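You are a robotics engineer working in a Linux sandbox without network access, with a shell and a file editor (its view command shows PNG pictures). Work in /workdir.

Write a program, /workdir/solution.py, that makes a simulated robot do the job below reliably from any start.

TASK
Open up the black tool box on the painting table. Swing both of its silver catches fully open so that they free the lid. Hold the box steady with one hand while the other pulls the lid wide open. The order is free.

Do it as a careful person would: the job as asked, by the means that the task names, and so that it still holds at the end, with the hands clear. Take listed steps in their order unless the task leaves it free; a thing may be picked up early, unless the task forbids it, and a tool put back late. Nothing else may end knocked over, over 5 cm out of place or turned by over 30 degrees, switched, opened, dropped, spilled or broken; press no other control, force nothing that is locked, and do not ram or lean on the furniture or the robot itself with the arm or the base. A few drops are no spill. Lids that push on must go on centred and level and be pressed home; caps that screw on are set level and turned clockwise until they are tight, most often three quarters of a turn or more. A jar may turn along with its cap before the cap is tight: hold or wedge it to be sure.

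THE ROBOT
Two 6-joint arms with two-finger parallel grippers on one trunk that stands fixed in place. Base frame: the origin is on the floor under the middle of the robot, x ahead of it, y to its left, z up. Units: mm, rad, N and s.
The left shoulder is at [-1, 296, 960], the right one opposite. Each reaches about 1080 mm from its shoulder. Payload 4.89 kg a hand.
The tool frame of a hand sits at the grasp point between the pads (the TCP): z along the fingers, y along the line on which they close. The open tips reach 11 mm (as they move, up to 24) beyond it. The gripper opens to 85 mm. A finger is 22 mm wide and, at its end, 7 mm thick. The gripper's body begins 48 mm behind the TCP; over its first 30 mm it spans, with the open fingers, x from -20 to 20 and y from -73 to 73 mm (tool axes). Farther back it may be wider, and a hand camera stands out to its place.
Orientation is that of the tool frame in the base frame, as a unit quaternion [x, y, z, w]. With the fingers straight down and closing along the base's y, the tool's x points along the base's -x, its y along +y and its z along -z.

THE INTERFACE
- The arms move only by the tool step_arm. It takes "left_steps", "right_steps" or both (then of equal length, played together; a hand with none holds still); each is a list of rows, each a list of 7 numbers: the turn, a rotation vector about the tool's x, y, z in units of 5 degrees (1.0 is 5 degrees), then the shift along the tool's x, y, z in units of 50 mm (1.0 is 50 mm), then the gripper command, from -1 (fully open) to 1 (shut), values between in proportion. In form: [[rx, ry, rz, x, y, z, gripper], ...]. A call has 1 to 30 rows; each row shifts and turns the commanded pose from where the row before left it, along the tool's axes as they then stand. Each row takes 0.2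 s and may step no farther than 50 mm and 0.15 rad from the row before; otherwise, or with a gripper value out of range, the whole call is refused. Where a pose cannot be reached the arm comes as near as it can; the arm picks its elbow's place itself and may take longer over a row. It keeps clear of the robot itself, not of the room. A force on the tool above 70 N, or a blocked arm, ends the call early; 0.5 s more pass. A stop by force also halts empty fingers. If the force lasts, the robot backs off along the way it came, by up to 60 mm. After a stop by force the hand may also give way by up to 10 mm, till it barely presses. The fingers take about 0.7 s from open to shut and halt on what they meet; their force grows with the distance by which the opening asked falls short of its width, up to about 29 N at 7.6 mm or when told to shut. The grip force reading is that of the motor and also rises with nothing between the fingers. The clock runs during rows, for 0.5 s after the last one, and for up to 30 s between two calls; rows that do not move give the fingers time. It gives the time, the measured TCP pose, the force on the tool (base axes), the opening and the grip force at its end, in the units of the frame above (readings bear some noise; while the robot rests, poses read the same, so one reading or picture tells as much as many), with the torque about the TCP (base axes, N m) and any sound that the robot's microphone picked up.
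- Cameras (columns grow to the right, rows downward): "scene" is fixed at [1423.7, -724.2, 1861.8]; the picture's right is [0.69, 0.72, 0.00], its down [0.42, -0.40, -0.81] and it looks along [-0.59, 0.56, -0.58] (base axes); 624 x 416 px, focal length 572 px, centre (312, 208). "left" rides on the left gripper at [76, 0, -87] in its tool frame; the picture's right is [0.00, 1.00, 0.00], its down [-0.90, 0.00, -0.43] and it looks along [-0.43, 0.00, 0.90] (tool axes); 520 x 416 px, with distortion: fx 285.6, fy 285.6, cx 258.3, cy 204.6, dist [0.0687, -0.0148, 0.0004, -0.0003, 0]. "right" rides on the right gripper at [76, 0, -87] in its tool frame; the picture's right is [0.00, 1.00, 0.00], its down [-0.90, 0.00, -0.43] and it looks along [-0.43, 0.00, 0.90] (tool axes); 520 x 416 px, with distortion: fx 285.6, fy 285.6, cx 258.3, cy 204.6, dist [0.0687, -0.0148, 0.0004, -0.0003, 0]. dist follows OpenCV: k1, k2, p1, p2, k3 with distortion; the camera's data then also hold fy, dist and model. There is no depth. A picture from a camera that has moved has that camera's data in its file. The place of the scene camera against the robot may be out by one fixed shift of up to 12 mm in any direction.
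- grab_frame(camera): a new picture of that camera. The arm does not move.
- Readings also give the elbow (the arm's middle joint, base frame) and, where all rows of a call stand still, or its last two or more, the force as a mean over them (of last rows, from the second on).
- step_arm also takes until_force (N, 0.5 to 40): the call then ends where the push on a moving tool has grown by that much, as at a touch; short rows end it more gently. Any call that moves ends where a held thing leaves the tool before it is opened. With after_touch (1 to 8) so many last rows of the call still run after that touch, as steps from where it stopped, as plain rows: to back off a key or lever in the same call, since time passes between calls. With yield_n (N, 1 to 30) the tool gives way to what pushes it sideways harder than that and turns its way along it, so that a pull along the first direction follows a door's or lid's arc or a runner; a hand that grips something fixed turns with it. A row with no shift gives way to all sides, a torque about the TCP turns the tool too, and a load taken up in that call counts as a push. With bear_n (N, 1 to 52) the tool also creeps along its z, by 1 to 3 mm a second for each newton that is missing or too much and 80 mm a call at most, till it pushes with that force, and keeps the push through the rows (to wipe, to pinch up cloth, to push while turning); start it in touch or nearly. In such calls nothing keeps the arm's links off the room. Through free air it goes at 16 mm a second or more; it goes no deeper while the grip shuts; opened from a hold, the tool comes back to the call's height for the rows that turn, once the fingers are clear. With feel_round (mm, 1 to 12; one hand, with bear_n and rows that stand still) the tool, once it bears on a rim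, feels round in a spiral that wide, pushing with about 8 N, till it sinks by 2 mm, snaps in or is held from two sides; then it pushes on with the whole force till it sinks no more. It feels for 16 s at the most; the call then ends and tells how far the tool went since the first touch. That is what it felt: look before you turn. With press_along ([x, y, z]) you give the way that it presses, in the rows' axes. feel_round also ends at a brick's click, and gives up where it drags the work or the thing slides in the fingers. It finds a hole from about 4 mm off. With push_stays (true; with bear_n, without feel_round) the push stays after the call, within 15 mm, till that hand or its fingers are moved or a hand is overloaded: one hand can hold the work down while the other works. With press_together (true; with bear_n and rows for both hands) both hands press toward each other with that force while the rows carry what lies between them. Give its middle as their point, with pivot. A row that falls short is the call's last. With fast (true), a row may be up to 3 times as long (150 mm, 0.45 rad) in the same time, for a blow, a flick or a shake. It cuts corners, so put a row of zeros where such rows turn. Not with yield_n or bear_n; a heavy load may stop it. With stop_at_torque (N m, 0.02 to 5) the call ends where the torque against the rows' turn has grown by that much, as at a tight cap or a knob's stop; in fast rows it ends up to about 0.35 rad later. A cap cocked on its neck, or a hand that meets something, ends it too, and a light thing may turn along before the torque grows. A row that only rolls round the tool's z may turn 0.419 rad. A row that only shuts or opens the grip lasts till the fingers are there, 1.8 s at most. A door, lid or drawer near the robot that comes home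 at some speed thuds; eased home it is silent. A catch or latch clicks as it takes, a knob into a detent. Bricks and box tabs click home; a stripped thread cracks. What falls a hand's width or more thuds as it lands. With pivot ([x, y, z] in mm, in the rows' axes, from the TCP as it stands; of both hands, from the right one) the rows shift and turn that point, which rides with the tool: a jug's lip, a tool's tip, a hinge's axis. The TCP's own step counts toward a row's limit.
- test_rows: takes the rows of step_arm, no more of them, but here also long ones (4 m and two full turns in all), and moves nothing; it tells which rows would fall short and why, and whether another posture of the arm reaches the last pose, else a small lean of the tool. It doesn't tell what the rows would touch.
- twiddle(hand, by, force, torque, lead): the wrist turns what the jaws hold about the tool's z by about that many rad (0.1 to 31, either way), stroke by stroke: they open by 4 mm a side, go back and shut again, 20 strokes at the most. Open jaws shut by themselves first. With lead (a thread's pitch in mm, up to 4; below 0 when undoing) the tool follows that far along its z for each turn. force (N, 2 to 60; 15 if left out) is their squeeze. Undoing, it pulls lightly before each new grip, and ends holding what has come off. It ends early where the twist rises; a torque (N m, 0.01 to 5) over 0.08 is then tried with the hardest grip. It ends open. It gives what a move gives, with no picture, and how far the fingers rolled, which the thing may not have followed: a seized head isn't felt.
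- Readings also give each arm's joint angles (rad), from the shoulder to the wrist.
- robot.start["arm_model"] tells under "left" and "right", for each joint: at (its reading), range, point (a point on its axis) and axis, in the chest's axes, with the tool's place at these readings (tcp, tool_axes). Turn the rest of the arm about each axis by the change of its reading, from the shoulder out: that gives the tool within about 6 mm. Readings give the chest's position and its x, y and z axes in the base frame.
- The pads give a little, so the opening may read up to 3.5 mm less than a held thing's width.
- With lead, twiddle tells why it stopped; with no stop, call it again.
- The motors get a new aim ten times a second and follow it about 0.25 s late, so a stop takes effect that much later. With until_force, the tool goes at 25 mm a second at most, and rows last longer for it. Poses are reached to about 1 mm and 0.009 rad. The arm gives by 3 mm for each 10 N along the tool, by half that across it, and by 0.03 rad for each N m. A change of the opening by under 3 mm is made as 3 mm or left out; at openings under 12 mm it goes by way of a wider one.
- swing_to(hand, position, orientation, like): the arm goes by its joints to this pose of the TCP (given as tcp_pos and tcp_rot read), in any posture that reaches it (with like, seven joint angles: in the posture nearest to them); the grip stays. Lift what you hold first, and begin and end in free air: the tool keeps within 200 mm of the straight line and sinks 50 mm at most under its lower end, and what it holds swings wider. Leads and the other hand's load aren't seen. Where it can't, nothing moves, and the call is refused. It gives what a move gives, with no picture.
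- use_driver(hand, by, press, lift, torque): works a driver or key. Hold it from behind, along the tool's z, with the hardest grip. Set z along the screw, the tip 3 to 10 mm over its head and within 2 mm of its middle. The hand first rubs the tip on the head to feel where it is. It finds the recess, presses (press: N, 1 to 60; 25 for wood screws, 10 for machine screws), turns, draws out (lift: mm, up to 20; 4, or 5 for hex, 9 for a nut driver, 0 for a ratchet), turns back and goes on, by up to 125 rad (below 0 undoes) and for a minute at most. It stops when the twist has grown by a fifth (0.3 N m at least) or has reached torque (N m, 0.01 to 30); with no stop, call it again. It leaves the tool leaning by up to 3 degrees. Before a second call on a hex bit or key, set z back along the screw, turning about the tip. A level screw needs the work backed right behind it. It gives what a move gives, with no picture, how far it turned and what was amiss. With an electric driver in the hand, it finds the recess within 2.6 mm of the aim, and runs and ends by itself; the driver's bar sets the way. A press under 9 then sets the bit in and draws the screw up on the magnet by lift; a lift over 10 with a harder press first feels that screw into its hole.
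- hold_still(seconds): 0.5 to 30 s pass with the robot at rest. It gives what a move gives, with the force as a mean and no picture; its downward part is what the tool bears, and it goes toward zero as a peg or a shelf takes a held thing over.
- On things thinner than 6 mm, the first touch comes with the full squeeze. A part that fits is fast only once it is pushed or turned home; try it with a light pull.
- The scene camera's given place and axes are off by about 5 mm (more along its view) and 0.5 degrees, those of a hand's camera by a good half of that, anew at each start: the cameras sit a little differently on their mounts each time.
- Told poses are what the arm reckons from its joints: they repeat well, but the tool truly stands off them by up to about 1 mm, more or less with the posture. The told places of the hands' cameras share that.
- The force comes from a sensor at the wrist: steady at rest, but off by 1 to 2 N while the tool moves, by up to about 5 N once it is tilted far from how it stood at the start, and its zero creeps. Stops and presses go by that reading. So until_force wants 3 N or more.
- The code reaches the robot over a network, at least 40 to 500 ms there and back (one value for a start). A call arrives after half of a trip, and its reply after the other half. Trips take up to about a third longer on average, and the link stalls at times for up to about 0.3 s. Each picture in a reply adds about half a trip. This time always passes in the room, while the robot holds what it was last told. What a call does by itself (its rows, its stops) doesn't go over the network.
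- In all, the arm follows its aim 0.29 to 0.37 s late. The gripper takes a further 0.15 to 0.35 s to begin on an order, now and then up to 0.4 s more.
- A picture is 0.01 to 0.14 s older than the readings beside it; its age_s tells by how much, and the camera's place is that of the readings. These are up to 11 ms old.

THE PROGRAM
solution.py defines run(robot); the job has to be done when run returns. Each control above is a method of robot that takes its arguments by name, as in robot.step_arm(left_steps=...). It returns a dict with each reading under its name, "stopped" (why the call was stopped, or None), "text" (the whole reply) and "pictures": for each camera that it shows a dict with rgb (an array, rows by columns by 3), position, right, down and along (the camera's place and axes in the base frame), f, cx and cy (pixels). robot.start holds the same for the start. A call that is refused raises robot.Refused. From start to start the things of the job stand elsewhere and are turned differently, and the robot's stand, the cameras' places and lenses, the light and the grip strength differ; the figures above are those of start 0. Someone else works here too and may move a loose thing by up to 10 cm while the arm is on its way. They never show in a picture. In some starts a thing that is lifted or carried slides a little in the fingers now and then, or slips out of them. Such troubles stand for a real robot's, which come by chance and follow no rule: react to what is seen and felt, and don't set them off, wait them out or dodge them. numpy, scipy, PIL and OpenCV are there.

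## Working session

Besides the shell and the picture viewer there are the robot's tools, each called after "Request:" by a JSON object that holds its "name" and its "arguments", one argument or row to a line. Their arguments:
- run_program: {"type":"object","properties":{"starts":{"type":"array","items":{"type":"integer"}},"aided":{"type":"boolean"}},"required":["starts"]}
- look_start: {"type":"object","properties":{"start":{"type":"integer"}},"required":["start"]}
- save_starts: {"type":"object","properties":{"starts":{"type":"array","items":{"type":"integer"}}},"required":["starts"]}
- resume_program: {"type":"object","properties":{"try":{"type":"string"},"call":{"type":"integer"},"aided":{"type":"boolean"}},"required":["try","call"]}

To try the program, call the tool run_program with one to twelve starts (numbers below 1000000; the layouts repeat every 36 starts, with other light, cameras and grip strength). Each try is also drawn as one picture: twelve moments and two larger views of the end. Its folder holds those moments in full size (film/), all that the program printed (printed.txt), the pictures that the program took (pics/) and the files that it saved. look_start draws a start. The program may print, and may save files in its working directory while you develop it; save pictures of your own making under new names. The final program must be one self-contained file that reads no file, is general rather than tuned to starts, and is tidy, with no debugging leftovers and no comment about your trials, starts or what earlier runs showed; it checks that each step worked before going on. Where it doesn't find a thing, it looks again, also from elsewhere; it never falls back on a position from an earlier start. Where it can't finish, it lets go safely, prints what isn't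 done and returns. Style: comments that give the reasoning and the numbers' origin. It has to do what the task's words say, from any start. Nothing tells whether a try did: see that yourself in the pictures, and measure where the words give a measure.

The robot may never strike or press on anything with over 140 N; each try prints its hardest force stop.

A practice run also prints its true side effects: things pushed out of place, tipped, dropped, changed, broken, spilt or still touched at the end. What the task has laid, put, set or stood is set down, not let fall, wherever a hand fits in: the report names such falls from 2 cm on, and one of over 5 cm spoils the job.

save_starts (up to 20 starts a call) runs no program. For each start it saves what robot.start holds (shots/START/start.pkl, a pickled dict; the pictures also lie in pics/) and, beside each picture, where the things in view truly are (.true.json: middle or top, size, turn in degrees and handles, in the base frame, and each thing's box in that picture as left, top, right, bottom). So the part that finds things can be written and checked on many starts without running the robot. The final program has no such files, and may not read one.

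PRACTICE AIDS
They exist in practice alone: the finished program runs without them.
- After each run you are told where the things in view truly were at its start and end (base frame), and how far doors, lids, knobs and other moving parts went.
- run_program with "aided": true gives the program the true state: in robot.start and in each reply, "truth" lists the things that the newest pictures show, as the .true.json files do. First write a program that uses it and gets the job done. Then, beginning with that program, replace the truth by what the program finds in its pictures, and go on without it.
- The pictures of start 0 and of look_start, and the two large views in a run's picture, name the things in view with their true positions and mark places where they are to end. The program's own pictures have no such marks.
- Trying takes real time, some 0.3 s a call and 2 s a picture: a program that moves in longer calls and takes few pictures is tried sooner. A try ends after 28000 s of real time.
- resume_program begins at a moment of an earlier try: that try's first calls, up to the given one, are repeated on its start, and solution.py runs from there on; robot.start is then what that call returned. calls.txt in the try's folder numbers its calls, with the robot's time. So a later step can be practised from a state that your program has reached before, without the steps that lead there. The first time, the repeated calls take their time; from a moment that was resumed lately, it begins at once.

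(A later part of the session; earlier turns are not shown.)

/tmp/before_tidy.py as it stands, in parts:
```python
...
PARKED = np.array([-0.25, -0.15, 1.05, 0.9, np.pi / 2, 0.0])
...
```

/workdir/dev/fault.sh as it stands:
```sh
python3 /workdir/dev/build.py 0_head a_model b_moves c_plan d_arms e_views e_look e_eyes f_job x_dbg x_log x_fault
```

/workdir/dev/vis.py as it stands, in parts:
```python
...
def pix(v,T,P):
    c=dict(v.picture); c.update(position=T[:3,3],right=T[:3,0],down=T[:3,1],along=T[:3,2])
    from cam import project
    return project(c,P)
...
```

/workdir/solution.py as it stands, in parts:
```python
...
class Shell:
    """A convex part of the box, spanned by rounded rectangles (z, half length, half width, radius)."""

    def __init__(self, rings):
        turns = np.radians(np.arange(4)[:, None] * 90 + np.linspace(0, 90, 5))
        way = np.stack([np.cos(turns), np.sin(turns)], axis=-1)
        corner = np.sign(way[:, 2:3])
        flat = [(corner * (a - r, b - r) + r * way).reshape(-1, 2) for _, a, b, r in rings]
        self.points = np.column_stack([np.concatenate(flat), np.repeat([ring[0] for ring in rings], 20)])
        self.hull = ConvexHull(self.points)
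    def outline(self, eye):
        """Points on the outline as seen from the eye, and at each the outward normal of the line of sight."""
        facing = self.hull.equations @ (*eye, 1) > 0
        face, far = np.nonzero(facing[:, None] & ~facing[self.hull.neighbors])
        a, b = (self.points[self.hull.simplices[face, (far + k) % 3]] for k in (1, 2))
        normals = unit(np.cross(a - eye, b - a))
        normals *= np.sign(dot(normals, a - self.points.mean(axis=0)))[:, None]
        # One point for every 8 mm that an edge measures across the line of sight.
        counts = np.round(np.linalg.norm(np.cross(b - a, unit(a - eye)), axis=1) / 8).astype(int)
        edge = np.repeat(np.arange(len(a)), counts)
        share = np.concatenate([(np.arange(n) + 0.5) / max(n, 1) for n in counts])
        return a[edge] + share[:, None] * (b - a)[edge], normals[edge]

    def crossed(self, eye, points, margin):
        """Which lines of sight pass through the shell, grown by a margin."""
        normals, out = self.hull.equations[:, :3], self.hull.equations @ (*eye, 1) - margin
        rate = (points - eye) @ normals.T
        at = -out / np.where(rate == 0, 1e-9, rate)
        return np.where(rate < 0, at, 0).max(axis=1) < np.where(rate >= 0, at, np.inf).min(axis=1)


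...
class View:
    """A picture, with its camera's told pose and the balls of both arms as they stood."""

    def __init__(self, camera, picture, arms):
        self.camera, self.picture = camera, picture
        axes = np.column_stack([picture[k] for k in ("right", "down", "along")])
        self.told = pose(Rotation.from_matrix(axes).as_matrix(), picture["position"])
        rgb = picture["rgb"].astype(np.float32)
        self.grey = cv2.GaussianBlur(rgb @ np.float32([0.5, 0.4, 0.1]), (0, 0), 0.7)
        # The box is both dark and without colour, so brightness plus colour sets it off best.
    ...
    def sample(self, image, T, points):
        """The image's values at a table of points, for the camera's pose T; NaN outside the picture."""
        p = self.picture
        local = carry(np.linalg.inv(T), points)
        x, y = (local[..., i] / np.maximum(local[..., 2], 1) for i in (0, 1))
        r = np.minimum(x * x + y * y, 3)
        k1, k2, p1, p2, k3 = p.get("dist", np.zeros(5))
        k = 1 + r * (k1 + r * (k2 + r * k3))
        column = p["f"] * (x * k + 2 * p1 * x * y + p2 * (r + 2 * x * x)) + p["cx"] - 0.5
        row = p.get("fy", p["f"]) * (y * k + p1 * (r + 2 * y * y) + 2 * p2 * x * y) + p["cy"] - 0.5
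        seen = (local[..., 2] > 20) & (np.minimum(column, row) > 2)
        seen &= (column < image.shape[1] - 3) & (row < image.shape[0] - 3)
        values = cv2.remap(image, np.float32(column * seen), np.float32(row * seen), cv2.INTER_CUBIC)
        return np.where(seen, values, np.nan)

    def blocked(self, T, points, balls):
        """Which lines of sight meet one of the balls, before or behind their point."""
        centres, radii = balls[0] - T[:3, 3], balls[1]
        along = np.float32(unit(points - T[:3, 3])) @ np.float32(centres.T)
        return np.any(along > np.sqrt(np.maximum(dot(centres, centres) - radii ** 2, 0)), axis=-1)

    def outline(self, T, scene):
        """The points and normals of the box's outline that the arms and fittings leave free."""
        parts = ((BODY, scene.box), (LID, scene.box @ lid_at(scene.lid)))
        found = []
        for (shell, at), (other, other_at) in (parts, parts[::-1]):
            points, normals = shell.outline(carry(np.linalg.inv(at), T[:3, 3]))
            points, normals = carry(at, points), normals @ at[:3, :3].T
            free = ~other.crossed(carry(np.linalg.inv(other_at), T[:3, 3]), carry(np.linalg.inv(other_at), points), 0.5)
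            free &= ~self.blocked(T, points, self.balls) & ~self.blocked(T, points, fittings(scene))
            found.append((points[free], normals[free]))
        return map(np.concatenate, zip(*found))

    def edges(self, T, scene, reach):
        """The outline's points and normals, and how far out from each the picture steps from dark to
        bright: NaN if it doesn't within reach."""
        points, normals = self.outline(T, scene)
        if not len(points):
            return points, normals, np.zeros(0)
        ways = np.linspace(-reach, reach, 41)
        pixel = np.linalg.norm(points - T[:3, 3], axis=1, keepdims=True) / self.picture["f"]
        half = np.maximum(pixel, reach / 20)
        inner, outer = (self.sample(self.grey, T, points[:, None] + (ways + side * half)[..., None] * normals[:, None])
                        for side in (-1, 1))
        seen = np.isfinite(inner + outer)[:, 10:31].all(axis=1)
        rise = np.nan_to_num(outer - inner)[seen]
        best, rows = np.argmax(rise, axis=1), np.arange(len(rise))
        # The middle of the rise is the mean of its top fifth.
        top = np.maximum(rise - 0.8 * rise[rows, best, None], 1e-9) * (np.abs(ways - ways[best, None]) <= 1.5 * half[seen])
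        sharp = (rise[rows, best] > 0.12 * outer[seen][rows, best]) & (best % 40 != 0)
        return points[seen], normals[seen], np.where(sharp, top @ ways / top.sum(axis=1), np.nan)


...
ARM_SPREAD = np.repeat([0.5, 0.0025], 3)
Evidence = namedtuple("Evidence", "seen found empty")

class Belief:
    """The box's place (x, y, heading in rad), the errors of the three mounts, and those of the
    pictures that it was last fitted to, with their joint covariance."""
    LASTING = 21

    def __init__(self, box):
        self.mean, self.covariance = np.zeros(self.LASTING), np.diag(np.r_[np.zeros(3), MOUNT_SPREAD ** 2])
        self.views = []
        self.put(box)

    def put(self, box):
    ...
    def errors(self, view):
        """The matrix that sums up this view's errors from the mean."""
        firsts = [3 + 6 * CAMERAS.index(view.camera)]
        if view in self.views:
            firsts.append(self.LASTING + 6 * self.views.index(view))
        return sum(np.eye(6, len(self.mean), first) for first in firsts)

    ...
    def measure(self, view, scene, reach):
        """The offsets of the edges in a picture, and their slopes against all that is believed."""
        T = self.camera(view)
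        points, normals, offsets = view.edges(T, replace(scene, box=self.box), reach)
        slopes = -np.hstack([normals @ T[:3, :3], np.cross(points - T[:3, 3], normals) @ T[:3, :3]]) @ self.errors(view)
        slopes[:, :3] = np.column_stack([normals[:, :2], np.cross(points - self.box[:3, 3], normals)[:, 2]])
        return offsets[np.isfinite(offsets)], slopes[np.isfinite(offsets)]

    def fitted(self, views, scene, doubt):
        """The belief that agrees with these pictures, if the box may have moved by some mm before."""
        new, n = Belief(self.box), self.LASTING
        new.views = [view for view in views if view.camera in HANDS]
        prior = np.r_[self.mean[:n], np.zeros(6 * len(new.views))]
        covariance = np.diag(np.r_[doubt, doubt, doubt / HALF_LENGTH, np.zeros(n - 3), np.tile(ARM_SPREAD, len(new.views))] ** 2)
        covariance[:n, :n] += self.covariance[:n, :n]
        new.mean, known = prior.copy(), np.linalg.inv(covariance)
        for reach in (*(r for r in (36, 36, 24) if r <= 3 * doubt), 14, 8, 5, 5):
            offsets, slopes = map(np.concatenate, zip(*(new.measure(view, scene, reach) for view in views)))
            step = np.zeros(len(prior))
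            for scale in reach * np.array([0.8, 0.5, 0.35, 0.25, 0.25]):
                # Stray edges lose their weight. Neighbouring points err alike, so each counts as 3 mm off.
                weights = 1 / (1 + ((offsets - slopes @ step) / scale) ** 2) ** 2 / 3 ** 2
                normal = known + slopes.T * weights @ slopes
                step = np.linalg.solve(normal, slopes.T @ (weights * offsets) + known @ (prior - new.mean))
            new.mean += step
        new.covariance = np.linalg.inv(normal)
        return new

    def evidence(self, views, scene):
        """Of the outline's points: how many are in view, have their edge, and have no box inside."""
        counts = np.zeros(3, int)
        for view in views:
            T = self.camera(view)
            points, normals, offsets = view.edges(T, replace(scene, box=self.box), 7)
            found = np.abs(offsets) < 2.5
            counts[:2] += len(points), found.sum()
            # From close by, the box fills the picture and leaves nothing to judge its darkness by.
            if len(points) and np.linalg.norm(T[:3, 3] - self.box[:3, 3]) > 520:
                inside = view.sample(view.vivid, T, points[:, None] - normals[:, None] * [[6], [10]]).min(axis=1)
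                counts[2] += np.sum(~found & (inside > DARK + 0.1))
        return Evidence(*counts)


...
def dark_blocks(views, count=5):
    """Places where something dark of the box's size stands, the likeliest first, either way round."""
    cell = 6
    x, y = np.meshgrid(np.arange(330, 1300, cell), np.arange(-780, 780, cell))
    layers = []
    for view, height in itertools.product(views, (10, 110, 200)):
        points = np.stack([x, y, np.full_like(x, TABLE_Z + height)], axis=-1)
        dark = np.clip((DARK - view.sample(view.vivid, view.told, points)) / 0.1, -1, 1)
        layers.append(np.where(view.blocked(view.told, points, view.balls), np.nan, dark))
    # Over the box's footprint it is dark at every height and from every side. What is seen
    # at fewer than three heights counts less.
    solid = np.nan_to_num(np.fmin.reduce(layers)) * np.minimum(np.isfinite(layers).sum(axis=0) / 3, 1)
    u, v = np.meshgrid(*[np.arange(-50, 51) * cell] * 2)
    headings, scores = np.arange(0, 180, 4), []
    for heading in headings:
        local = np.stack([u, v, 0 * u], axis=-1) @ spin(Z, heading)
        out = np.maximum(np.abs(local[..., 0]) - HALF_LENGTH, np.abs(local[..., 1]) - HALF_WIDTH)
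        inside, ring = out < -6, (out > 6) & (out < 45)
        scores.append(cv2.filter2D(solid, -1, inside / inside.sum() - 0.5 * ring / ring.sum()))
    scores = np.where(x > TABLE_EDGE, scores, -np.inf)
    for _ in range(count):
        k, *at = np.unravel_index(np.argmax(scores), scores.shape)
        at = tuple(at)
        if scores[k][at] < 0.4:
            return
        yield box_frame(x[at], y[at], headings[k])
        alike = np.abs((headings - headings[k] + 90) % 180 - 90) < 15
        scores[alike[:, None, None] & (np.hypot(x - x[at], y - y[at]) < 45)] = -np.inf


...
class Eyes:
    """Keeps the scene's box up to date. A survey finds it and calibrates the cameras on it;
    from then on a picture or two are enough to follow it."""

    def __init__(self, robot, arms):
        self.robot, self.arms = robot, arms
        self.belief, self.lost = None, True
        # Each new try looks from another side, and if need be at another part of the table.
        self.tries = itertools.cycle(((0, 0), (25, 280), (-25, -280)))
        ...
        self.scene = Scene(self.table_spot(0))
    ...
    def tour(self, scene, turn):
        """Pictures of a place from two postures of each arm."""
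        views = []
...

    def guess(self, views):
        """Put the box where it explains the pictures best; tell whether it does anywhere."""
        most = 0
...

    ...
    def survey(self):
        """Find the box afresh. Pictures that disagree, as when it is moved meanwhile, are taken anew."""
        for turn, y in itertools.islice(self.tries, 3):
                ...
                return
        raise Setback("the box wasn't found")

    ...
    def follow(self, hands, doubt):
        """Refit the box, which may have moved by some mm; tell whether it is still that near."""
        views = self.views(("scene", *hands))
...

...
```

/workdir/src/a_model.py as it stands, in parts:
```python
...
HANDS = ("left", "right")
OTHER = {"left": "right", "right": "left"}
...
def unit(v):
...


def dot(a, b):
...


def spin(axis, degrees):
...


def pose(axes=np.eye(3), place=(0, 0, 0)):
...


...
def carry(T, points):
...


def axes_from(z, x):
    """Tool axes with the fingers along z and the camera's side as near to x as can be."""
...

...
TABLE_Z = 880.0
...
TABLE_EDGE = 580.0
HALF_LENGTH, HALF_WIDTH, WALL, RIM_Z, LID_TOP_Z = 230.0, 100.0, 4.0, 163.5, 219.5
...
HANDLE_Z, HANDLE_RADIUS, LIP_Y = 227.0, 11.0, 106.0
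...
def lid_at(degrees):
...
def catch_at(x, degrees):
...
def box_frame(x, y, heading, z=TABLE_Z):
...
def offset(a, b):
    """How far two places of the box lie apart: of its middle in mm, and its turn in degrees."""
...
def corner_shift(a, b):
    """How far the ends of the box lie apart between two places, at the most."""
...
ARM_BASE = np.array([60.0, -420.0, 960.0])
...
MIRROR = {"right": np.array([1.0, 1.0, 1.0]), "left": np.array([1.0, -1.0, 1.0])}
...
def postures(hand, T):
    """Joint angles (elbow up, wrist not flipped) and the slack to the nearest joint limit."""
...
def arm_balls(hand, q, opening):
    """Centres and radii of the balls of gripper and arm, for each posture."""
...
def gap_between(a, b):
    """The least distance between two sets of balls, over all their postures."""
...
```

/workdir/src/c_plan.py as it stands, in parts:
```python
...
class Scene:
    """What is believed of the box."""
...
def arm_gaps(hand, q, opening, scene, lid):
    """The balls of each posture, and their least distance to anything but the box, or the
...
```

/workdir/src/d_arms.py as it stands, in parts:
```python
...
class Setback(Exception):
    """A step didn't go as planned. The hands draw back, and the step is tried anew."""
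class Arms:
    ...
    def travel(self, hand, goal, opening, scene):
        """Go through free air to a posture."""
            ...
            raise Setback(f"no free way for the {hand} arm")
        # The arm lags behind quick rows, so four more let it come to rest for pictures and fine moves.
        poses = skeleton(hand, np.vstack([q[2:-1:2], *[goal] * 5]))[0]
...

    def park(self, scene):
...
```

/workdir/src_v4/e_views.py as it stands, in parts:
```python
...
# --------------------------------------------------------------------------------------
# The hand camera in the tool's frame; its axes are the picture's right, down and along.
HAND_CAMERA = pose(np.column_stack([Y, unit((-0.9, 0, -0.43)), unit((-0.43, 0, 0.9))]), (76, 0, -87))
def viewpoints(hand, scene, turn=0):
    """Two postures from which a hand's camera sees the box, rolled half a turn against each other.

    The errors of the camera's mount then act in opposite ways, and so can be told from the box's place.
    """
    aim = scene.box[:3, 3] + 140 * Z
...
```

```bash
cd /workdir && cat > src/e_look.py <<'EOF'


# --------------------------------------------------------------------------------------
# Measuring. There is no depth, but the box's shape and the table's height are known. So
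# the box's place is fitted to its outline, together with the errors of the cameras' poses.
# --------------------------------------------------------------------------------------
class Shell:
    """A convex part of the box, spanned by rounded rectangles (z, half length, half width, radius)."""

    def __init__(self, rings):
        turns = np.radians(np.arange(4)[:, None] * 90 + np.linspace(0, 90, 5))
        way = np.stack([np.cos(turns), np.sin(turns)], axis=-1)
        corner = np.sign(way[:, 2:3])
        flat = [(corner * (a - r, b - r) + r * way).reshape(-1, 2) for _, a, b, r in rings]
        self.points = np.column_stack([np.concatenate(flat), np.repeat([ring[0] for ring in rings], 20)])
        self.hull = ConvexHull(self.points)

    def outline(self, eye):
        """Points on the outline as seen from the eye, and at each the outward normal of the line of sight."""
        facing = self.hull.equations @ (*eye, 1) > 0
        face, far = np.nonzero(facing[:, None] & ~facing[self.hull.neighbors])
        a, b = (self.points[self.hull.simplices[face, (far + k) % 3]] for k in (1, 2))
        normals = unit(np.cross(a - eye, b - a))
        normals *= np.sign(dot(normals, a - self.points.mean(axis=0)))[:, None]
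        # One point for every 8 mm that an edge measures across the line of sight: 3 or 4 pixels.
        counts = np.round(np.linalg.norm(np.cross(b - a, unit(a - eye)), axis=1) / 8).astype(int)
        edge = np.repeat(np.arange(len(a)), counts)
        share = np.concatenate([(np.arange(n) + 0.5) / max(n, 1) for n in counts])
        return a[edge] + share[:, None] * (b - a)[edge], normals[edge]

    def crossed(self, eye, points, margin):
        """Which lines of sight pass through the shell, grown by a margin."""
        normals, out = self.hull.equations[:, :3], self.hull.equations @ (*eye, 1) - margin
        rate = (points - eye) @ normals.T
        at = -out / np.where(rate == 0, 1e-9, rate)
        return np.where(rate < 0, at, 0).max(axis=1) < np.where(rate >= 0, at, np.inf).min(axis=1)


# The shape as cameras see it: the body widens upward, and the lid narrows to a rounded top.
BODY = Shell(((1.2, 223, 97.1, 13), (RIM_Z, 230.2, 104, 16)))
LID = Shell(((RIM_Z, 230.5, 104, 16), (207.6, 227.1, 101.4, 14.7), (213.2, 225.5, 99.8, 13.7),
             (217.4, 221.1, 95.4, 11.1), (218.9, 215.1, 89.4, 7.5)))
# In View.vivid the box shows at 0.2 to 0.5, the table at 0.6 and more.
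DARK = 0.56


def fittings(scene):
    """Balls round what stands out from the shells: catches, ribs, hinges, handle and lip."""
    balls = [(*carry(catch_at(x, a), (side, 112, z)), 20)
             for x, a in zip(CATCH_X, scene.catches) for side in (-14, 14) for z in (132, 160, 188)]
    balls += [(x, y, z, 15) for x in (-188, -166, 166, 188) for y in (-96, 96) for z in range(5, 160, 20)]
    balls += [(x + side, -104, 164, 14) for x in CATCH_X for side in (-20, 0, 20)]
    balls += [(*carry(lid_at(scene.lid), (x, 0, HANDLE_Z)), 18) for x in range(-90, 91, 20)]
    balls += [(*carry(lid_at(scene.lid), (x, 102, 167)), 12) for x in range(-30, 31, 15)]
    balls = np.array(balls)
    return carry(scene.box, balls[:, :3]), balls[:, 3]


def blocked(eye, points, balls):
    """Which lines of sight meet one of the balls, before or behind their point."""
    centres, radii = balls[0] - eye, balls[1]
    along = np.float32(unit(points - eye)) @ np.float32(centres.T)
    return np.any(along > np.sqrt(np.maximum(dot(centres, centres) - radii ** 2, 0)), axis=-1)


class View:
    """A picture, with its camera's told pose and the balls of both arms as they stood."""

    def __init__(self, camera, picture, arms):
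        self.camera, self.picture = camera, picture
        axes = np.column_stack([picture[k] for k in ("right", "down", "along")])
        self.told = pose(Rotation.from_matrix(axes).as_matrix(), picture["position"])
        rgb = picture["rgb"].astype(np.float32)
        # The wooden table stands out from the box most in red and green.
        self.grey = cv2.GaussianBlur(rgb @ np.float32([0.5, 0.4, 0.1]), (0, 0), 0.7)
        # The box is both dark and without colour, so brightness plus colour sets it off best.
        # Taken against the picture's bright parts, this doesn't depend on light and exposure.
        rgb = cv2.GaussianBlur(rgb, (0, 0), 1.0)
        vivid = 2 * rgb.max(axis=-1) - rgb.min(axis=-1)
        self.vivid = vivid / np.float32(np.percentile(vivid, 85))
        centres = np.concatenate([arms.balls(hand)[0][0] for hand in HANDS])
        radii = np.concatenate([arms.balls(hand)[1] for hand in HANDS])
        apart = np.linalg.norm(centres - self.told[:3, 3], axis=1)
        # The margin allows for cables, and for the errors of the arm model and the camera.
        radii = radii + 3 + apart / 70
        self.balls = centres[apart > radii + 10], radii[apart > radii + 10]

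    def sample(self, image, T, points):
        """The image's values at a table of points, for the camera's pose T; NaN outside the picture."""
        p = self.picture
        local = carry(np.linalg.inv(T), points)
        x, y = (local[..., i] / np.maximum(local[..., 2], 1) for i in (0, 1))
        r = np.minimum(x * x + y * y, 3)
        k1, k2, p1, p2, k3 = p.get("dist", np.zeros(5))
        k = 1 + r * (k1 + r * (k2 + r * k3))
        # The told centre counts from the picture's edge, OpenCV from the middle of the first pixel.
        column = p["f"] * (x * k + 2 * p1 * x * y + p2 * (r + 2 * x * x)) + p["cx"] - 0.5
        row = p.get("fy", p["f"]) * (y * k + p1 * (r + 2 * y * y) + 2 * p2 * x * y) + p["cy"] - 0.5
        seen = (local[..., 2] > 20) & (np.minimum(column, row) > 2)
        seen &= (column < image.shape[1] - 3) & (row < image.shape[0] - 3)
        values = cv2.remap(image, np.float32(column * seen), np.float32(row * seen), cv2.INTER_CUBIC)
        return np.where(seen, values, np.nan)

    def outline(self, eye, scene):
        """The points and normals of the box's outline that the arms and fittings leave free."""
        parts = ((BODY, scene.box), (LID, scene.box @ lid_at(scene.lid)))
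        found = []
        for (shell, at), (other, other_at) in (parts, parts[::-1]):
            points, normals = shell.outline(carry(np.linalg.inv(at), eye))
            points, normals = carry(at, points), normals @ at[:3, :3].T
            to_other = np.linalg.inv(other_at)
            free = ~other.crossed(carry(to_other, eye), carry(to_other, points), 0.5)
            free &= ~blocked(eye, points, self.balls) & ~blocked(eye, points, fittings(scene))
            found.append((points[free], normals[free]))
        return map(np.concatenate, zip(*found))

    def edges(self, T, scene, reach):
        """The outline's points and normals, and how far out from each the picture steps from dark to
        bright: NaN if it doesn't within reach."""
        points, normals = self.outline(T[:3, 3], scene)
        if not len(points):
            return points, normals, np.zeros(0)
        ways = np.linspace(-reach, reach, 41)
        pixel = np.linalg.norm(points - T[:3, 3], axis=1, keepdims=True) / self.picture["f"]
        half = np.maximum(pixel, reach / 20)
        inner, outer = (self.sample(self.grey, T, points[:, None] + way[..., None] * normals[:, None])
                        for way in (ways - half, ways + half))
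        seen = np.isfinite(inner + outer)[:, 10:31].all(axis=1)
        rise = np.nan_to_num(outer - inner)[seen]
        best, rows = np.argmax(rise, axis=1), np.arange(len(rise))
        # The middle of the rise is the mean of its top fifth.
        near = np.abs(ways - ways[best, None]) <= 1.5 * half[seen]
        top = np.maximum(rise - 0.8 * rise[rows, best, None], 1e-9) * near
        # A step of 12 per cent lies above the grain, and still takes in the box's shadowed side.
        sharp = (rise[rows, best] > 0.12 * outer[seen][rows, best]) & (best % 40 != 0)
        return points[seen], normals[seen], np.where(sharp, top @ ways / top.sum(axis=1), np.nan)


CAMERAS = ("scene", *HANDS)
# The errors of a camera's told pose, in its own axes: three shifts in mm, three turns in rad, as
# stated for the robot. Those of its mount last; those of the arm differ from picture to picture.
MOUNT_SPREAD = np.repeat([9.0, 0.009, 3.0, 0.005, 3.0, 0.005], 3)
ARM_SPREAD = np.repeat([0.5, 0.0025], 3)
Evidence = namedtuple("Evidence", "seen found empty")


class Belief:
    """The box's place (x, y, heading in rad), the errors of the three mounts, and those of the
    pictures that it was last fitted to, with their joint covariance."""
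    LASTING = 3 + len(MOUNT_SPREAD)

    def __init__(self, box):
        self.mean, self.covariance = np.zeros(self.LASTING), np.diag(np.r_[np.zeros(3), MOUNT_SPREAD ** 2])
        self.views = []
        self.put(box)

    def put(self, box):
        self.mean[:3] = box[0, 3], box[1, 3], np.arctan2(box[1, 0], box[0, 0])

    @property
    def box(self):
        return box_frame(*self.mean[:2], np.degrees(self.mean[2]))

    def errors(self, view):
        """The matrix that sums up this view's errors from the mean."""
        firsts = [3 + 6 * CAMERAS.index(view.camera)]
        if view in self.views:
            firsts.append(self.LASTING + 6 * self.views.index(view))
        return sum(np.eye(6, len(self.mean), first) for first in firsts)

    def camera(self, view):
        error = self.errors(view) @ self.mean
        return view.told @ pose(Rotation.from_rotvec(error[3:]).as_matrix(), error[:3])

    def measure(self, view, scene, reach):
        """The offsets of the edges in a picture, and their slopes against all that is believed."""
        T = self.camera(view)
        points, normals, offsets = view.edges(T, replace(scene, box=self.box), reach)
        by_camera = np.hstack([normals @ T[:3, :3], np.cross(points - T[:3, 3], normals) @ T[:3, :3]])
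        slopes = -by_camera @ self.errors(view)
        slopes[:, :3] = np.column_stack([normals[:, :2], np.cross(points - self.box[:3, 3], normals)[:, 2]])
        return offsets[np.isfinite(offsets)], slopes[np.isfinite(offsets)]

    def fitted(self, views, scene, doubt):
        """The belief that agrees with these pictures, if the box may have moved by some mm before."""
        new, n = Belief(self.box), self.LASTING
        new.views = [view for view in views if view.camera in HANDS]
        prior = np.r_[self.mean[:n], np.zeros(6 * len(new.views))]
        spread = np.r_[doubt, doubt, doubt / HALF_LENGTH, np.zeros(n - 3), np.tile(ARM_SPREAD, len(new.views))]
        covariance = np.diag(spread ** 2)
        covariance[:n, :n] += self.covariance[:n, :n]
        new.mean, known = prior.copy(), np.linalg.inv(covariance)
        # Edges are sought as far out as three times the doubt at first, then ever nearer.
        for reach in (*(r for r in (36, 36, 24) if r <= 3 * doubt), 14, 8, 5, 5):
            offsets, slopes = map(np.concatenate, zip(*(new.measure(view, scene, reach) for view in views)))
            step = np.zeros(len(prior))
            for scale in reach * np.array([0.8, 0.5, 0.35, 0.25, 0.25]):
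                # Stray edges lose their weight. Neighbouring points err alike, so each counts as 3 mm off.
                weights = 1 / (1 + ((offsets - slopes @ step) / scale) ** 2) ** 2 / 3 ** 2
                normal = known + slopes.T * weights @ slopes
                step = np.linalg.solve(normal, slopes.T @ (weights * offsets) + known @ (prior - new.mean))
            new.mean += step
        new.covariance = np.linalg.inv(normal)
        return new

    def evidence(self, views, scene):
        """Of the outline's points: how many are in view, have their edge, and have no box inside."""
        counts = np.zeros(3, int)
        for view in views:
            T = self.camera(view)
            points, normals, offsets = view.edges(T, replace(scene, box=self.box), 7)
            # A pixel is about 2 mm on the box.
            found = np.abs(offsets) < 2.5
            counts[:2] += len(points), found.sum()
            # From close by, the box fills the picture and leaves nothing to judge its darkness by.
            if len(points) and np.linalg.norm(T[:3, 3] - self.box[:3, 3]) > 520:
                inside = view.sample(view.vivid, T, points[:, None] - normals[:, None] * [[6], [10]])
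                counts[2] += np.sum(~found & (inside.min(axis=1) > DARK + 0.1))
        return Evidence(*counts)
EOF
cat > src/e_eyes.py <<'EOF'


# --------------------------------------------------------------------------------------
# Finding the box, and following it.
# --------------------------------------------------------------------------------------
# The hand camera in the tool's frame; its axes are the picture's right, down and along.
HAND_CAMERA = pose(np.column_stack([Y, unit((-0.9, 0, -0.43)), unit((-0.43, 0, 0.9))]), (76, 0, -87))
HALF_TURN = pose(spin(Z, 180))
# Shadows and dark things behind the box hide up to a third of its outline. At a wrong place,
# less than this share of the outline finds an edge.
AGREES = 0.45


def viewpoints(hand, scene, turn):
    """Two postures from which a hand's camera sees the box, rolled half a turn against each other.

    The errors of the camera's mount then act in opposite ways, and so can be told from the box's place.
    """
    aim = scene.box[:3, 3] + 140 * Z
    toward = np.degrees(np.arctan2(*(ARM_BASE * MIRROR[hand] - aim)[1::-1]))
    poses, costs = [], []
    # From 540 mm on, the whole box is in the picture however that is rolled.
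    for side, rise, distance, roll in itertools.product(
            (-25, 0, 25), (40, 50, 60, 70), (540, 600), np.arange(0, 180, 30)):
        along = -spin(Z, toward + side) @ spin(Y, -rise) @ X
        for half in (0, 180):
            # The box is put 3 degrees above the picture's middle, clear of the fingers.
            axes = axes_from(along, np.cross(along, Z)) @ spin(Z, roll + half) @ spin(X, -3)
            poses.append(pose(axes, aim - distance * along) @ np.linalg.inv(HAND_CAMERA))
        costs.append((70 - rise) / 40 + distance / 200 + abs(side - turn) / 60)
    q, slack = postures(hand, poses)
    centres, radii, gaps = arm_gaps(hand, q, 85, scene, scene.lid)
    parked = arm_balls(OTHER[hand], PARKED, 85)
    gaps = np.minimum(gaps, [gap_between((c[None], radii), parked) - 25 for c in centres])
    merit = np.where((slack > 0.1) & (gaps > 30), np.minimum(slack, 0.35) * 3, -np.inf)
    merit = merit.reshape(-1, 2).min(axis=1) - costs
    return q.reshape(-1, 2, 6)[np.argmax(merit)] if np.isfinite(merit.max()) else []


def dark_blocks(views, count=5):
    """Places where something dark of the box's size stands, the likeliest first, either way round."""
    # A map of all of the table that the arms can reach, in cells of about three pixels.
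    cell = 6
    x, y = np.meshgrid(np.arange(330, 1300, cell), np.arange(-780, 780, cell))
    layers = []
    for view, height in itertools.product(views, (10, 110, 200)):
        points = np.stack([x, y, np.full_like(x, TABLE_Z + height)], axis=-1)
        dark = np.clip((DARK - view.sample(view.vivid, view.told, points)) / 0.1, -1, 1)
        layers.append(np.where(blocked(view.told[:3, 3], points, view.balls), np.nan, dark))
    # Over the box's footprint it is dark at every height and from every side. What is seen
    # at fewer than three heights counts less.
    solid = np.nan_to_num(np.fmin.reduce(layers)) * np.minimum(np.isfinite(layers).sum(axis=0) / 3, 1)
    u, v = np.meshgrid(*[np.arange(-50, 51) * cell] * 2)
    headings, scores = np.arange(0, 180, 4), []
    for heading in headings:
        local = np.stack([u, v, 0 * u], axis=-1) @ spin(Z, heading)
        out = np.maximum(np.abs(local[..., 0]) - HALF_LENGTH, np.abs(local[..., 1]) - HALF_WIDTH)
        inside, ring = out < -6, (out > 6) & (out < 45)
        # A dark footprint in a bright ring scores 1.5; a half hidden one still more than 0.4.
        scores.append(cv2.filter2D(solid, -1, inside / inside.sum() - 0.5 * ring / ring.sum()))
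    scores = np.where(x > TABLE_EDGE, scores, -np.inf)
    for _ in range(count):
        k, *at = np.unravel_index(np.argmax(scores), scores.shape)
        at = tuple(at)
        if scores[k][at] < 0.4:
            return
        yield box_frame(x[at], y[at], headings[k])
        alike = np.abs((headings - headings[k] + 90) % 180 - 90) < 15
        scores[alike[:, None, None] & (np.hypot(x - x[at], y - y[at]) < 45)] = -np.inf


def shine(view, T, box):
    """How bright the shut catches are against the wall, at their spots that have the box behind them."""
    eye = carry(np.linalg.inv(box), T[:3, 3])
    spots = np.array([(x + side, 113, z)
                      for x in CATCH_X for side in (-14, -5, 5, 14) for z in range(134, 190, 8)])
    wall = spots * (0.5, 0.9, 1)
    plates, walls = (view.sample(view.grey, T, carry(box, points)[None])[0] for points in (spots, wall))
    valid = (BODY.crossed(eye, spots, -3) | LID.crossed(eye, spots, -3)) & (eye[1] > 130)
    valid &= np.isfinite(plates + walls) & ~blocked(T[:3, 3], carry(box, spots), view.balls)
    return plates[valid] / np.median(walls[valid]) if valid.any() else np.zeros(0)


def table_spot(y):
    return box_frame(TABLE_EDGE + 200, y, 0)


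class Eyes:
    """Keeps the scene's box up to date. A survey finds it and calibrates the cameras on it;
    from then on a picture or two are enough to follow it."""

    def __init__(self, robot, arms):
        self.robot, self.arms = robot, arms
        self.belief, self.lost = None, True
        # Each new try looks from another side, and if need be at another part of the table.
        self.tries = itertools.cycle(((0, 0), (25, 280), (-25, -280)))
        # Till the box is found, the arms only move high over the table; any place serves for that.
        self.scene = Scene(table_spot(0))

    def views(self, cameras):
        return [View(c, self.robot.grab_frame(camera=c)["pictures"][c], self.arms) for c in cameras]

    def tour(self, scene, turn):
        """Pictures of a place from two postures of each arm."""
        views = []
        for hand in HANDS:
            for q in viewpoints(hand, scene, turn):
                self.arms.travel(hand, q, 85, self.scene)
                views += self.views([hand])
            self.arms.park(self.scene)
        return views

    def guess(self, views):
        """Put the box where it explains the pictures best; tell whether it does anywhere."""
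        most = 0
        for box in dark_blocks(views):
            if self.belief and abs(offset(self.belief.box, box)[1]) > 90:
                box = box @ HALF_TURN
            belief = Belief(box).fitted(views, self.scene, 20)
            seen, found, _ = belief.evidence(views, self.scene)
            # 60 points are as long as the box. The best of several places has to agree better than one.
            if found > max(most, 0.6 * seen, 60):
                most, self.scene.box = found, belief.box
        return most > 0

    @staticmethod
    def front(belief, views):
        """The box's frame with y toward the catches, or None if the pictures don't show that side."""
        for box in (belief.box, belief.box @ HALF_TURN):
            ratios = np.concatenate([shine(view, belief.camera(view), box) for view in views])
            # The catches are about twice as bright as the wall, or more.
            if len(ratios) > 12 and np.median(ratios) > 1.5:
                return box
        return None

    def survey(self):
        """Find the box afresh. Pictures that disagree, as when it is moved meanwhile, are taken anew."""
        for turn, y in itertools.islice(self.tries, 3):
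            views = self.views(CAMERAS)
            if not self.guess(views):
                views += self.tour(Scene(table_spot(y)), turn)
                if not self.guess(views):
                    continue
            views += self.tour(self.scene, turn)
            belief = Belief(self.scene.box).fitted(views, self.scene, 20)
            each = (belief.evidence([view], self.scene) for view in views)
            agreed = all(found > AGREES * seen for seen, found, _ in each if seen > 70)
            box = belief.box if self.belief else self.front(belief, views)
            if agreed and box is not None:
                self.belief, self.lost = belief, False
                self.expect(box)
                return
        raise Setback("the box wasn't found")

    def expect(self, box):
        self.belief.put(box)
        self.scene.box = box

    def follow(self, hands, doubt):
        """Refit the box, which may have moved by some mm; tell whether it is still that near."""
        views = self.views(("scene", *hands))
        belief = self.belief.fitted(views, self.scene, doubt)
        seen, found, empty = belief.evidence(views, self.scene)
        # Where the arms hide nearly all of the box, the touch of the hands has to tell.
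        if seen < 30:
            return True
        if found > AGREES * seen and empty < 10 and corner_shift(self.scene.box, belief.box) < 2.5 * doubt:
            self.belief, self.scene.box = belief, belief.box
            return True
        # The arms need a rough place of the box to get clear of it.
        self.lost = True
        self.guess(views)
        return False

    def see_lid(self, angles):
        """Find at which of these angles the lid rests, and refit the box, which it may have jolted."""
        views, fits = self.views(CAMERAS), []
        for degrees in angles:
            scene = replace(self.scene, lid=degrees)
            belief = self.belief.fitted(views, scene, 12)
            seen, found, empty = belief.evidence(views, scene)
            # What was expected stands unless the pictures clearly differ.
            score = (found - 2 * empty) / max(seen, 30) + 0.15 * (degrees == self.scene.lid)
            fits.append((score, degrees, belief if found > AGREES * max(seen, 30) else self.belief))
        _, self.scene.lid, self.belief = max(fits, key=lambda fit: fit[0])
        self.scene.box = self.belief.box
EOF
mv src/e_views.py src_v4/e_views_moved.py; sed -i 's/ e_views//' dev/dev.sh dev/fault.sh; cat src/f_job.py
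```

```text
# --------------------------------------------------------------------------------------
# The job.
# --------------------------------------------------------------------------------------
MOST_SETBACKS = 8


class Job:
    def __init__(self, robot):
        self.arms, self.planner = Arms(robot), Planner()
        self.eyes = Eyes(robot, self.arms)
        self.scene = self.eyes.scene
        # Where the box belongs; it may be slid away from there for a step, but has to come back.
        self.home = None
        # Whether the hands may have shifted the box since it was last seen.
        self.touched = False
        # What takes the hands off the box again, last entry first.
        self.exits = []
        # While a hand has the lid: its keys from where it took the lid to wide open.
        self.trail = []

    def go(self, hand, poses, **options):
        """Move through poses that are given in the box's frame."""
        return self.arms.go(hand, [self.scene.box @ T for T in poses], **options)

    def approach(self, hand, target, what):
        """Go near the box, through what should be free air."""
        if not self.go(hand, [target], step=5, until_force=8.0):
            raise Setback(f"the {hand} hand met something on its way to {what}")

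    def height_over(self, hand, target):
        return self.arms.pose(hand)[2, 3] - (self.scene.box @ target)[2, 3]

    def holds(self, hand, how):
        return how.HELD[0] < self.arms.width(hand) < how.HELD[1]

    def find_box(self):
        before = self.eyes.belief.box if self.eyes.belief else None
        self.eyes.survey()
        if before is None:
            self.home = self.scene.box
        elif not self.touched:
            # Someone else has moved the box, and its place with it.
            self.home = self.scene.box @ np.linalg.inv(before) @ self.home

    def look(self, hands):
        if not self.eyes.follow(hands, 5):
            raise Setback("the box isn't where it was")

    def take_up(self, *options):
        """Bring the hands to where they wait, and see that the box is still where it was."""
        for option in options:
            self.arms.travel(option.hand, option.q[0], option.how.keys()[0].opening, self.scene)
        self.touched = False
        self.look(HANDS)
        self.touched = True

    def draw_back(self):
        while self.exits:
            self.exits.pop()()
        self.arms.park(self.scene)

    def take_handle(self, hand, how):
        self.approach(hand, how.at(self.scene.lid, 3), "the handle")
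        self.go(hand, [how.at(self.scene.lid)], step=2, loaded=True)
        self.arms.grip(hand, 0, loaded=True)
        if not self.holds(hand, how):
            raise Setback("the jaws missed the handle")

    def let_go(self, hand, way_out):
        self.arms.grip(hand, way_out.opening)
        self.go(hand, [way_out.pose], step=10)

    def slide_box(self, target):
        """Slide the shut box over the table by its handle."""
        option = target is not None and self.planner.slide(self.scene, target)
        if not option:
            raise Setback("the box is out of reach")
        hand, how = option.hand, option.how
        self.take_up(option)
        self.exits.append(lambda: self.let_go(hand, how.way_out(0)))
        self.take_handle(hand, how)
        start = self.scene.box
        turn = offset(start, target)[1]
        boxes = [shifted(start, s * (target - start)[:3, 3]) @ pose(spin(Z, s * turn)) for s in arc(0, 1, 0.1)]
        if abs(turn) > 2:
            # Turning the box on the spot takes 1 N m, which pries the jaws open. While it slides,
            # it turns easily. So it is walked to and fro, 2 degrees a stroke, and then once more.
            shares = np.minimum(np.arange(1, 2 * int(abs(turn) / 4) + 5) * 2 / abs(turn), 1)
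            boxes = [shifted(start, s * (target - start)[:3, 3] - 24 * (1 - i % 2) * X) @ pose(spin(Z, s * turn))
                     for i, s in enumerate(shares)]
        arrived = self.arms.go(hand, [box @ how.at(0) for box in boxes], step=8, loaded=True)
        self.eyes.expect(target if arrived else self.arms.pose(hand) @ np.linalg.inv(how.at(0)))
        self.draw_back()
        if not self.eyes.follow(HANDS, 15):
            self.find_box()

    def arrange(self, plan, place):
        """A plan for a step. Without one, the box is slid first, and again if it lagged in the jaws."""
        for _ in range(3):
            found = plan()
            if found:
                return found
            self.slide_box(place())
        raise Setback("the box can't be brought within reach")

    def snap_catch(self, hand, stroke):
        """Drag the catch off its keeper and on, till there is room for the fingertips behind it."""
        def drag(first, last, newtons):
            start = self.arms.pose(hand)
            way = [self.scene.box[:3, :3] @ (stroke.on_tab(a) - stroke.on_tab(first))[:3, 3] for a in arc(first, last, 3)]
            self.arms.bear(hand, -Z, newtons, then=[shifted(start, by) for by in way], settle=2)

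        # The catch snaps at 10 to 20 N, and the pads' friction is 0.57.
        for newtons in (26, 38, 50):
            self.approach(hand, stroke.on_tab(0, 7), "the catch")
            if self.go(hand, [stroke.on_tab(0, -7)], step=3, until_force=4.0):
                return
            self.arms.bear(hand, -Z, newtons)
            before = self.arms.force(hand)
            drag(0, stroke.SNAPPED, newtons)
            # Pads that slip on a catch that still holds are held back by their friction.
            if (self.arms.force(hand) - before) @ self.scene.box[:3, 1] > -0.2 * newtons:
                drag(stroke.SNAPPED, stroke.FREED, 14)
                return
            self.arms.go(hand, [shifted(self.arms.pose(hand), 30 * Z)], step=12)
        raise Setback("the catch didn't come off its keeper")

    def open_catch(self, index):
        plan = self.arrange(lambda: self.planner.catch(index, self.scene),
                            lambda: self.planner.place_for_catches(self.scene, self.planner.resting_place(self.home)))
        hand, stroke, other, press = plan.worker.hand, plan.worker.how, plan.holder.hand, plan.holder.how
        self.take_up(plan.holder, plan.worker)

        self.exits.append(lambda: self.go(other, [press.at(STAND_OFF + 12)], step=15))
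        self.approach(other, press.at(7), "the lid")
        self.arms.bear(other, -Z, 42, push_stays=True)
        if abs(self.height_over(other, press.at(0))) > 8:
            raise Setback("the holding hand didn't find the lid")
        self.look([hand])

        def rise():
            self.arms.go(hand, [shifted(self.arms.pose(hand), -self.height_over(hand, stroke.on_tab(0, 22)) * Z)], step=12)

        self.exits += [lambda: self.go(hand, [stroke.behind(45, 90)], step=15), rise]
        self.snap_catch(hand, stroke)
        rise()
        self.go(hand, [stroke.behind(37, 30)], step=12)
        self.approach(hand, stroke.behind(37), "the back of the catch")
        self.go(hand, [stroke.behind(a) for a in arc(37, 62, 3)])
        self.arms.bear(hand, -Z, 16)
        # On the back of a catch that lies on its stop, the tips stand at 75 degrees.
        height = self.height_over(hand, stroke.behind(75))
        self.go(hand, [stroke.behind(50, 5)], step=8)
        self.exits.pop()
        self.draw_back()
        if not -12 < height < 9:
            raise Setback("the catch's stop wasn't felt where it should be")
        self.scene.catches = tuple(CATCH_OPEN if i == index else a for i, a in enumerate(self.scene.catches))

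    def plan_lid(self):
        """A plan for the lid with the box where it stands, if that is near enough to its place."""
        shift, turn = offset(self.home, self.scene.box)
        return self.planner.lid(self.scene.box) if shift < 40 and abs(turn) < 24 else None

    def lead(self, hand, keys, **options):
        """Lead the hand that has the lid through keys."""
        return self.arms.move({hand: [(self.scene.box @ k.pose, k.opening) for k in keys]}, loaded=True, **options)

    def take_lid(self, hand, lift, legs):
        """Get hold of the lid, at the angle at which it rests."""
        degrees = self.scene.lid
        if isinstance(lift, LipLift):
            seated = lift.under(degrees, lift.SEATED, 6)
            self.approach(hand, lift.under(degrees, -6, 6).pose, "the lip")
            self.go(hand, [seated.pose], step=3)
        else:
            seated = Key(lift.at(degrees), 0, degrees)
            self.take_handle(hand, lift)
        self.trail = [seated, *(k for k in itertools.chain(*legs) if k.lid > degrees)]

    def leave_lid(self, hand, lift, angles):
        """Break off: lower the lid if the hand may still have it, let go, and see where it rests."""
        trail, self.trail = self.trail, []
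        if trail:
            local = np.linalg.inv(self.scene.box) @ self.arms.pose(hand)
            at = int(np.argmin([np.linalg.norm((k.pose - local)[:3, 3]) for k in trail]))
            if self.arms.opening[hand] or self.holds(hand, lift):
                self.lead(hand, trail[at::-1], until_force=20.0)
            elif trail[at].lid > TOPPLE:
                # The lid falls open, so the hand keeps ahead of it.
                self.go(hand, [k.pose for k in trail[at:]], opening=lift.way_out(LID_OPEN).opening)
                self.scene.lid = LID_OPEN
        self.arms.grip(hand, lift.way_out(self.scene.lid).opening)
        self.arms.go(hand, [backed(self.arms.pose(hand), STAND_OFF)], step=10)
        self.eyes.see_lid(angles)

    def lift_ajar(self, plan, keys):
        """Raise the lid a little, with the holding hand braced against a wall."""
        hand, lift, other, hold = plan.worker.hand, plan.worker.how, plan.holder.hand, plan.holder.how
        by_lip = isinstance(lift, LipLift)
        self.exits.append(lambda: self.go(other, [hold.at_wall(-STAND_OFF)], step=10))
        # Unless it is gripped by the handle, the box slides at 3 N, too little to be felt for sure.
        # So the brace stays on it by a slight way of its own, and a finger under the lip goes along.
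        self.approach(other, hold.at_wall(-7), "the wall")
        self.go(other, [hold.at_wall(3 if by_lip else 8)], step=2, until_force=4.0)
        depth = (np.linalg.inv(self.scene.box) @ self.arms.aim[other] - hold.at_wall(0))[:3, 3] @ hold.inward
        ways = depth + np.linspace(0.5, 2.5, len(keys))
        boxes = [self.scene.box @ pose(place=by_lip * way * hold.inward) for way in ways]
        went = self.arms.move({hand: [(box @ k.pose, k.opening) for box, k in zip(boxes, keys)],
                               other: [(self.scene.box @ hold.at_wall(way), 0) for way in ways]}, loaded=True)
        self.eyes.expect(boxes[-1])
        if not (went and (by_lip or self.holds(hand, lift))):
            raise Setback("the lid didn't rise")

    def hold_rim(self, hand, hold):
        """Go from the wall in under the lid, and bear down. A lid that hadn't risen would be in the way."""
        self.go(hand, [hold.at_wall(-14), hold.over_rim(-18)], step=8, loaded=True)
        self.exits[-1] = lambda: self.go(hand, [hold.over_rim(-STAND_OFF)], step=8)
        self.approach(hand, hold.over_rim(0), "the rim")
        self.exits.append(lambda: self.go(hand, [hold.on_rim(7), hold.over_rim(0)], step=8))
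        self.go(hand, [hold.on_rim(7)], step=4)
        self.arms.bear(hand, -Z, 20, push_stays=True)
        if not -8 < self.height_over(hand, hold.on_rim(0)) < 12:
            raise Setback("the holding hand didn't find the rim")

    def swing_lid(self, hand, lift, legs):
        """Lead the lid from ajar to wide open, and let go of it."""
        to_go = legs[1:]
        for retries in (2, 1, 0):
            if all(self.lead(hand, keys) and self.holds(hand, lift) for keys in to_go):
                self.scene.lid, self.trail = LID_OPEN, []
                self.let_go(hand, lift.way_out(LID_OPEN))
                return
            if not retries:
                raise Setback("the lid stuck or slipped")
            # A lid that comes down rests on the holding fingers, 4 to 18 degrees open. They would
            # drag the box if they drew back now, so they stay, and the lid is taken anew from there.
            self.leave_lid(hand, lift, (*range(4, 19), LID_OPEN))
            if self.scene.lid == LID_OPEN:
                return
            waiting = lift.way_out(self.scene.lid)
            self.arms.travel(hand, postures(hand, self.scene.box @ waiting.pose)[0][0], waiting.opening, self.scene)
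            self.take_lid(hand, lift, legs)
            to_go = [k for k in legs[0] + legs[1] if k.lid > self.scene.lid], legs[2]

    def open_lid(self):
        plan = self.arrange(self.plan_lid, lambda: self.planner.resting_place(self.home))
        hand, lift, other, hold = plan.worker.hand, plan.worker.how, plan.holder.hand, plan.holder.how
        legs = lift.legs(hold.ajar + 2)
        self.take_up(plan.holder, plan.worker)
        self.exits.append(lambda: self.leave_lid(hand, lift, (0.0, LID_OPEN)))
        self.take_lid(hand, lift, legs)
        self.lift_ajar(plan, legs[0])
        self.hold_rim(other, hold)
        self.swing_lid(hand, lift, legs)
        self.exits = [lambda: self.go(other, [hold.on_rim(18), hold.keys()[-1].pose], step=10)]
        self.draw_back()
        self.eyes.see_lid((0.0, LID_OPEN))
        if self.scene.lid != LID_OPEN:
            raise Setback("the lid didn't stay open")

    def undone(self):
        """The steps that are left, by name."""
        steps = {f"opening the {side} catch": functools.partial(self.open_catch, index)
                 for index, side in enumerate(("right", "left")) if self.scene.catches[index] != CATCH_OPEN}
        return steps if self.scene.lid == LID_OPEN else {**steps, "opening the lid": self.open_lid}


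def run(robot):
    job, setbacks = Job(robot), 0
    # Every round begins by getting the hands clear, so the last round only does that.
    while setbacks <= MOST_SETBACKS + 1:
        try:
            job.draw_back()
            if not job.undone() or setbacks >= MOST_SETBACKS:
                break
            if job.eyes.lost:
                job.find_box()
            next(iter(job.undone().values()))()
        except (Setback, robot.Refused) as setback:
            print("Setback:", setback)
            job.eyes.lost, setbacks = True, setbacks + 1
    print("Not done: " + ", ".join(job.undone()) if job.undone() else "The catches and the lid are open.")
```

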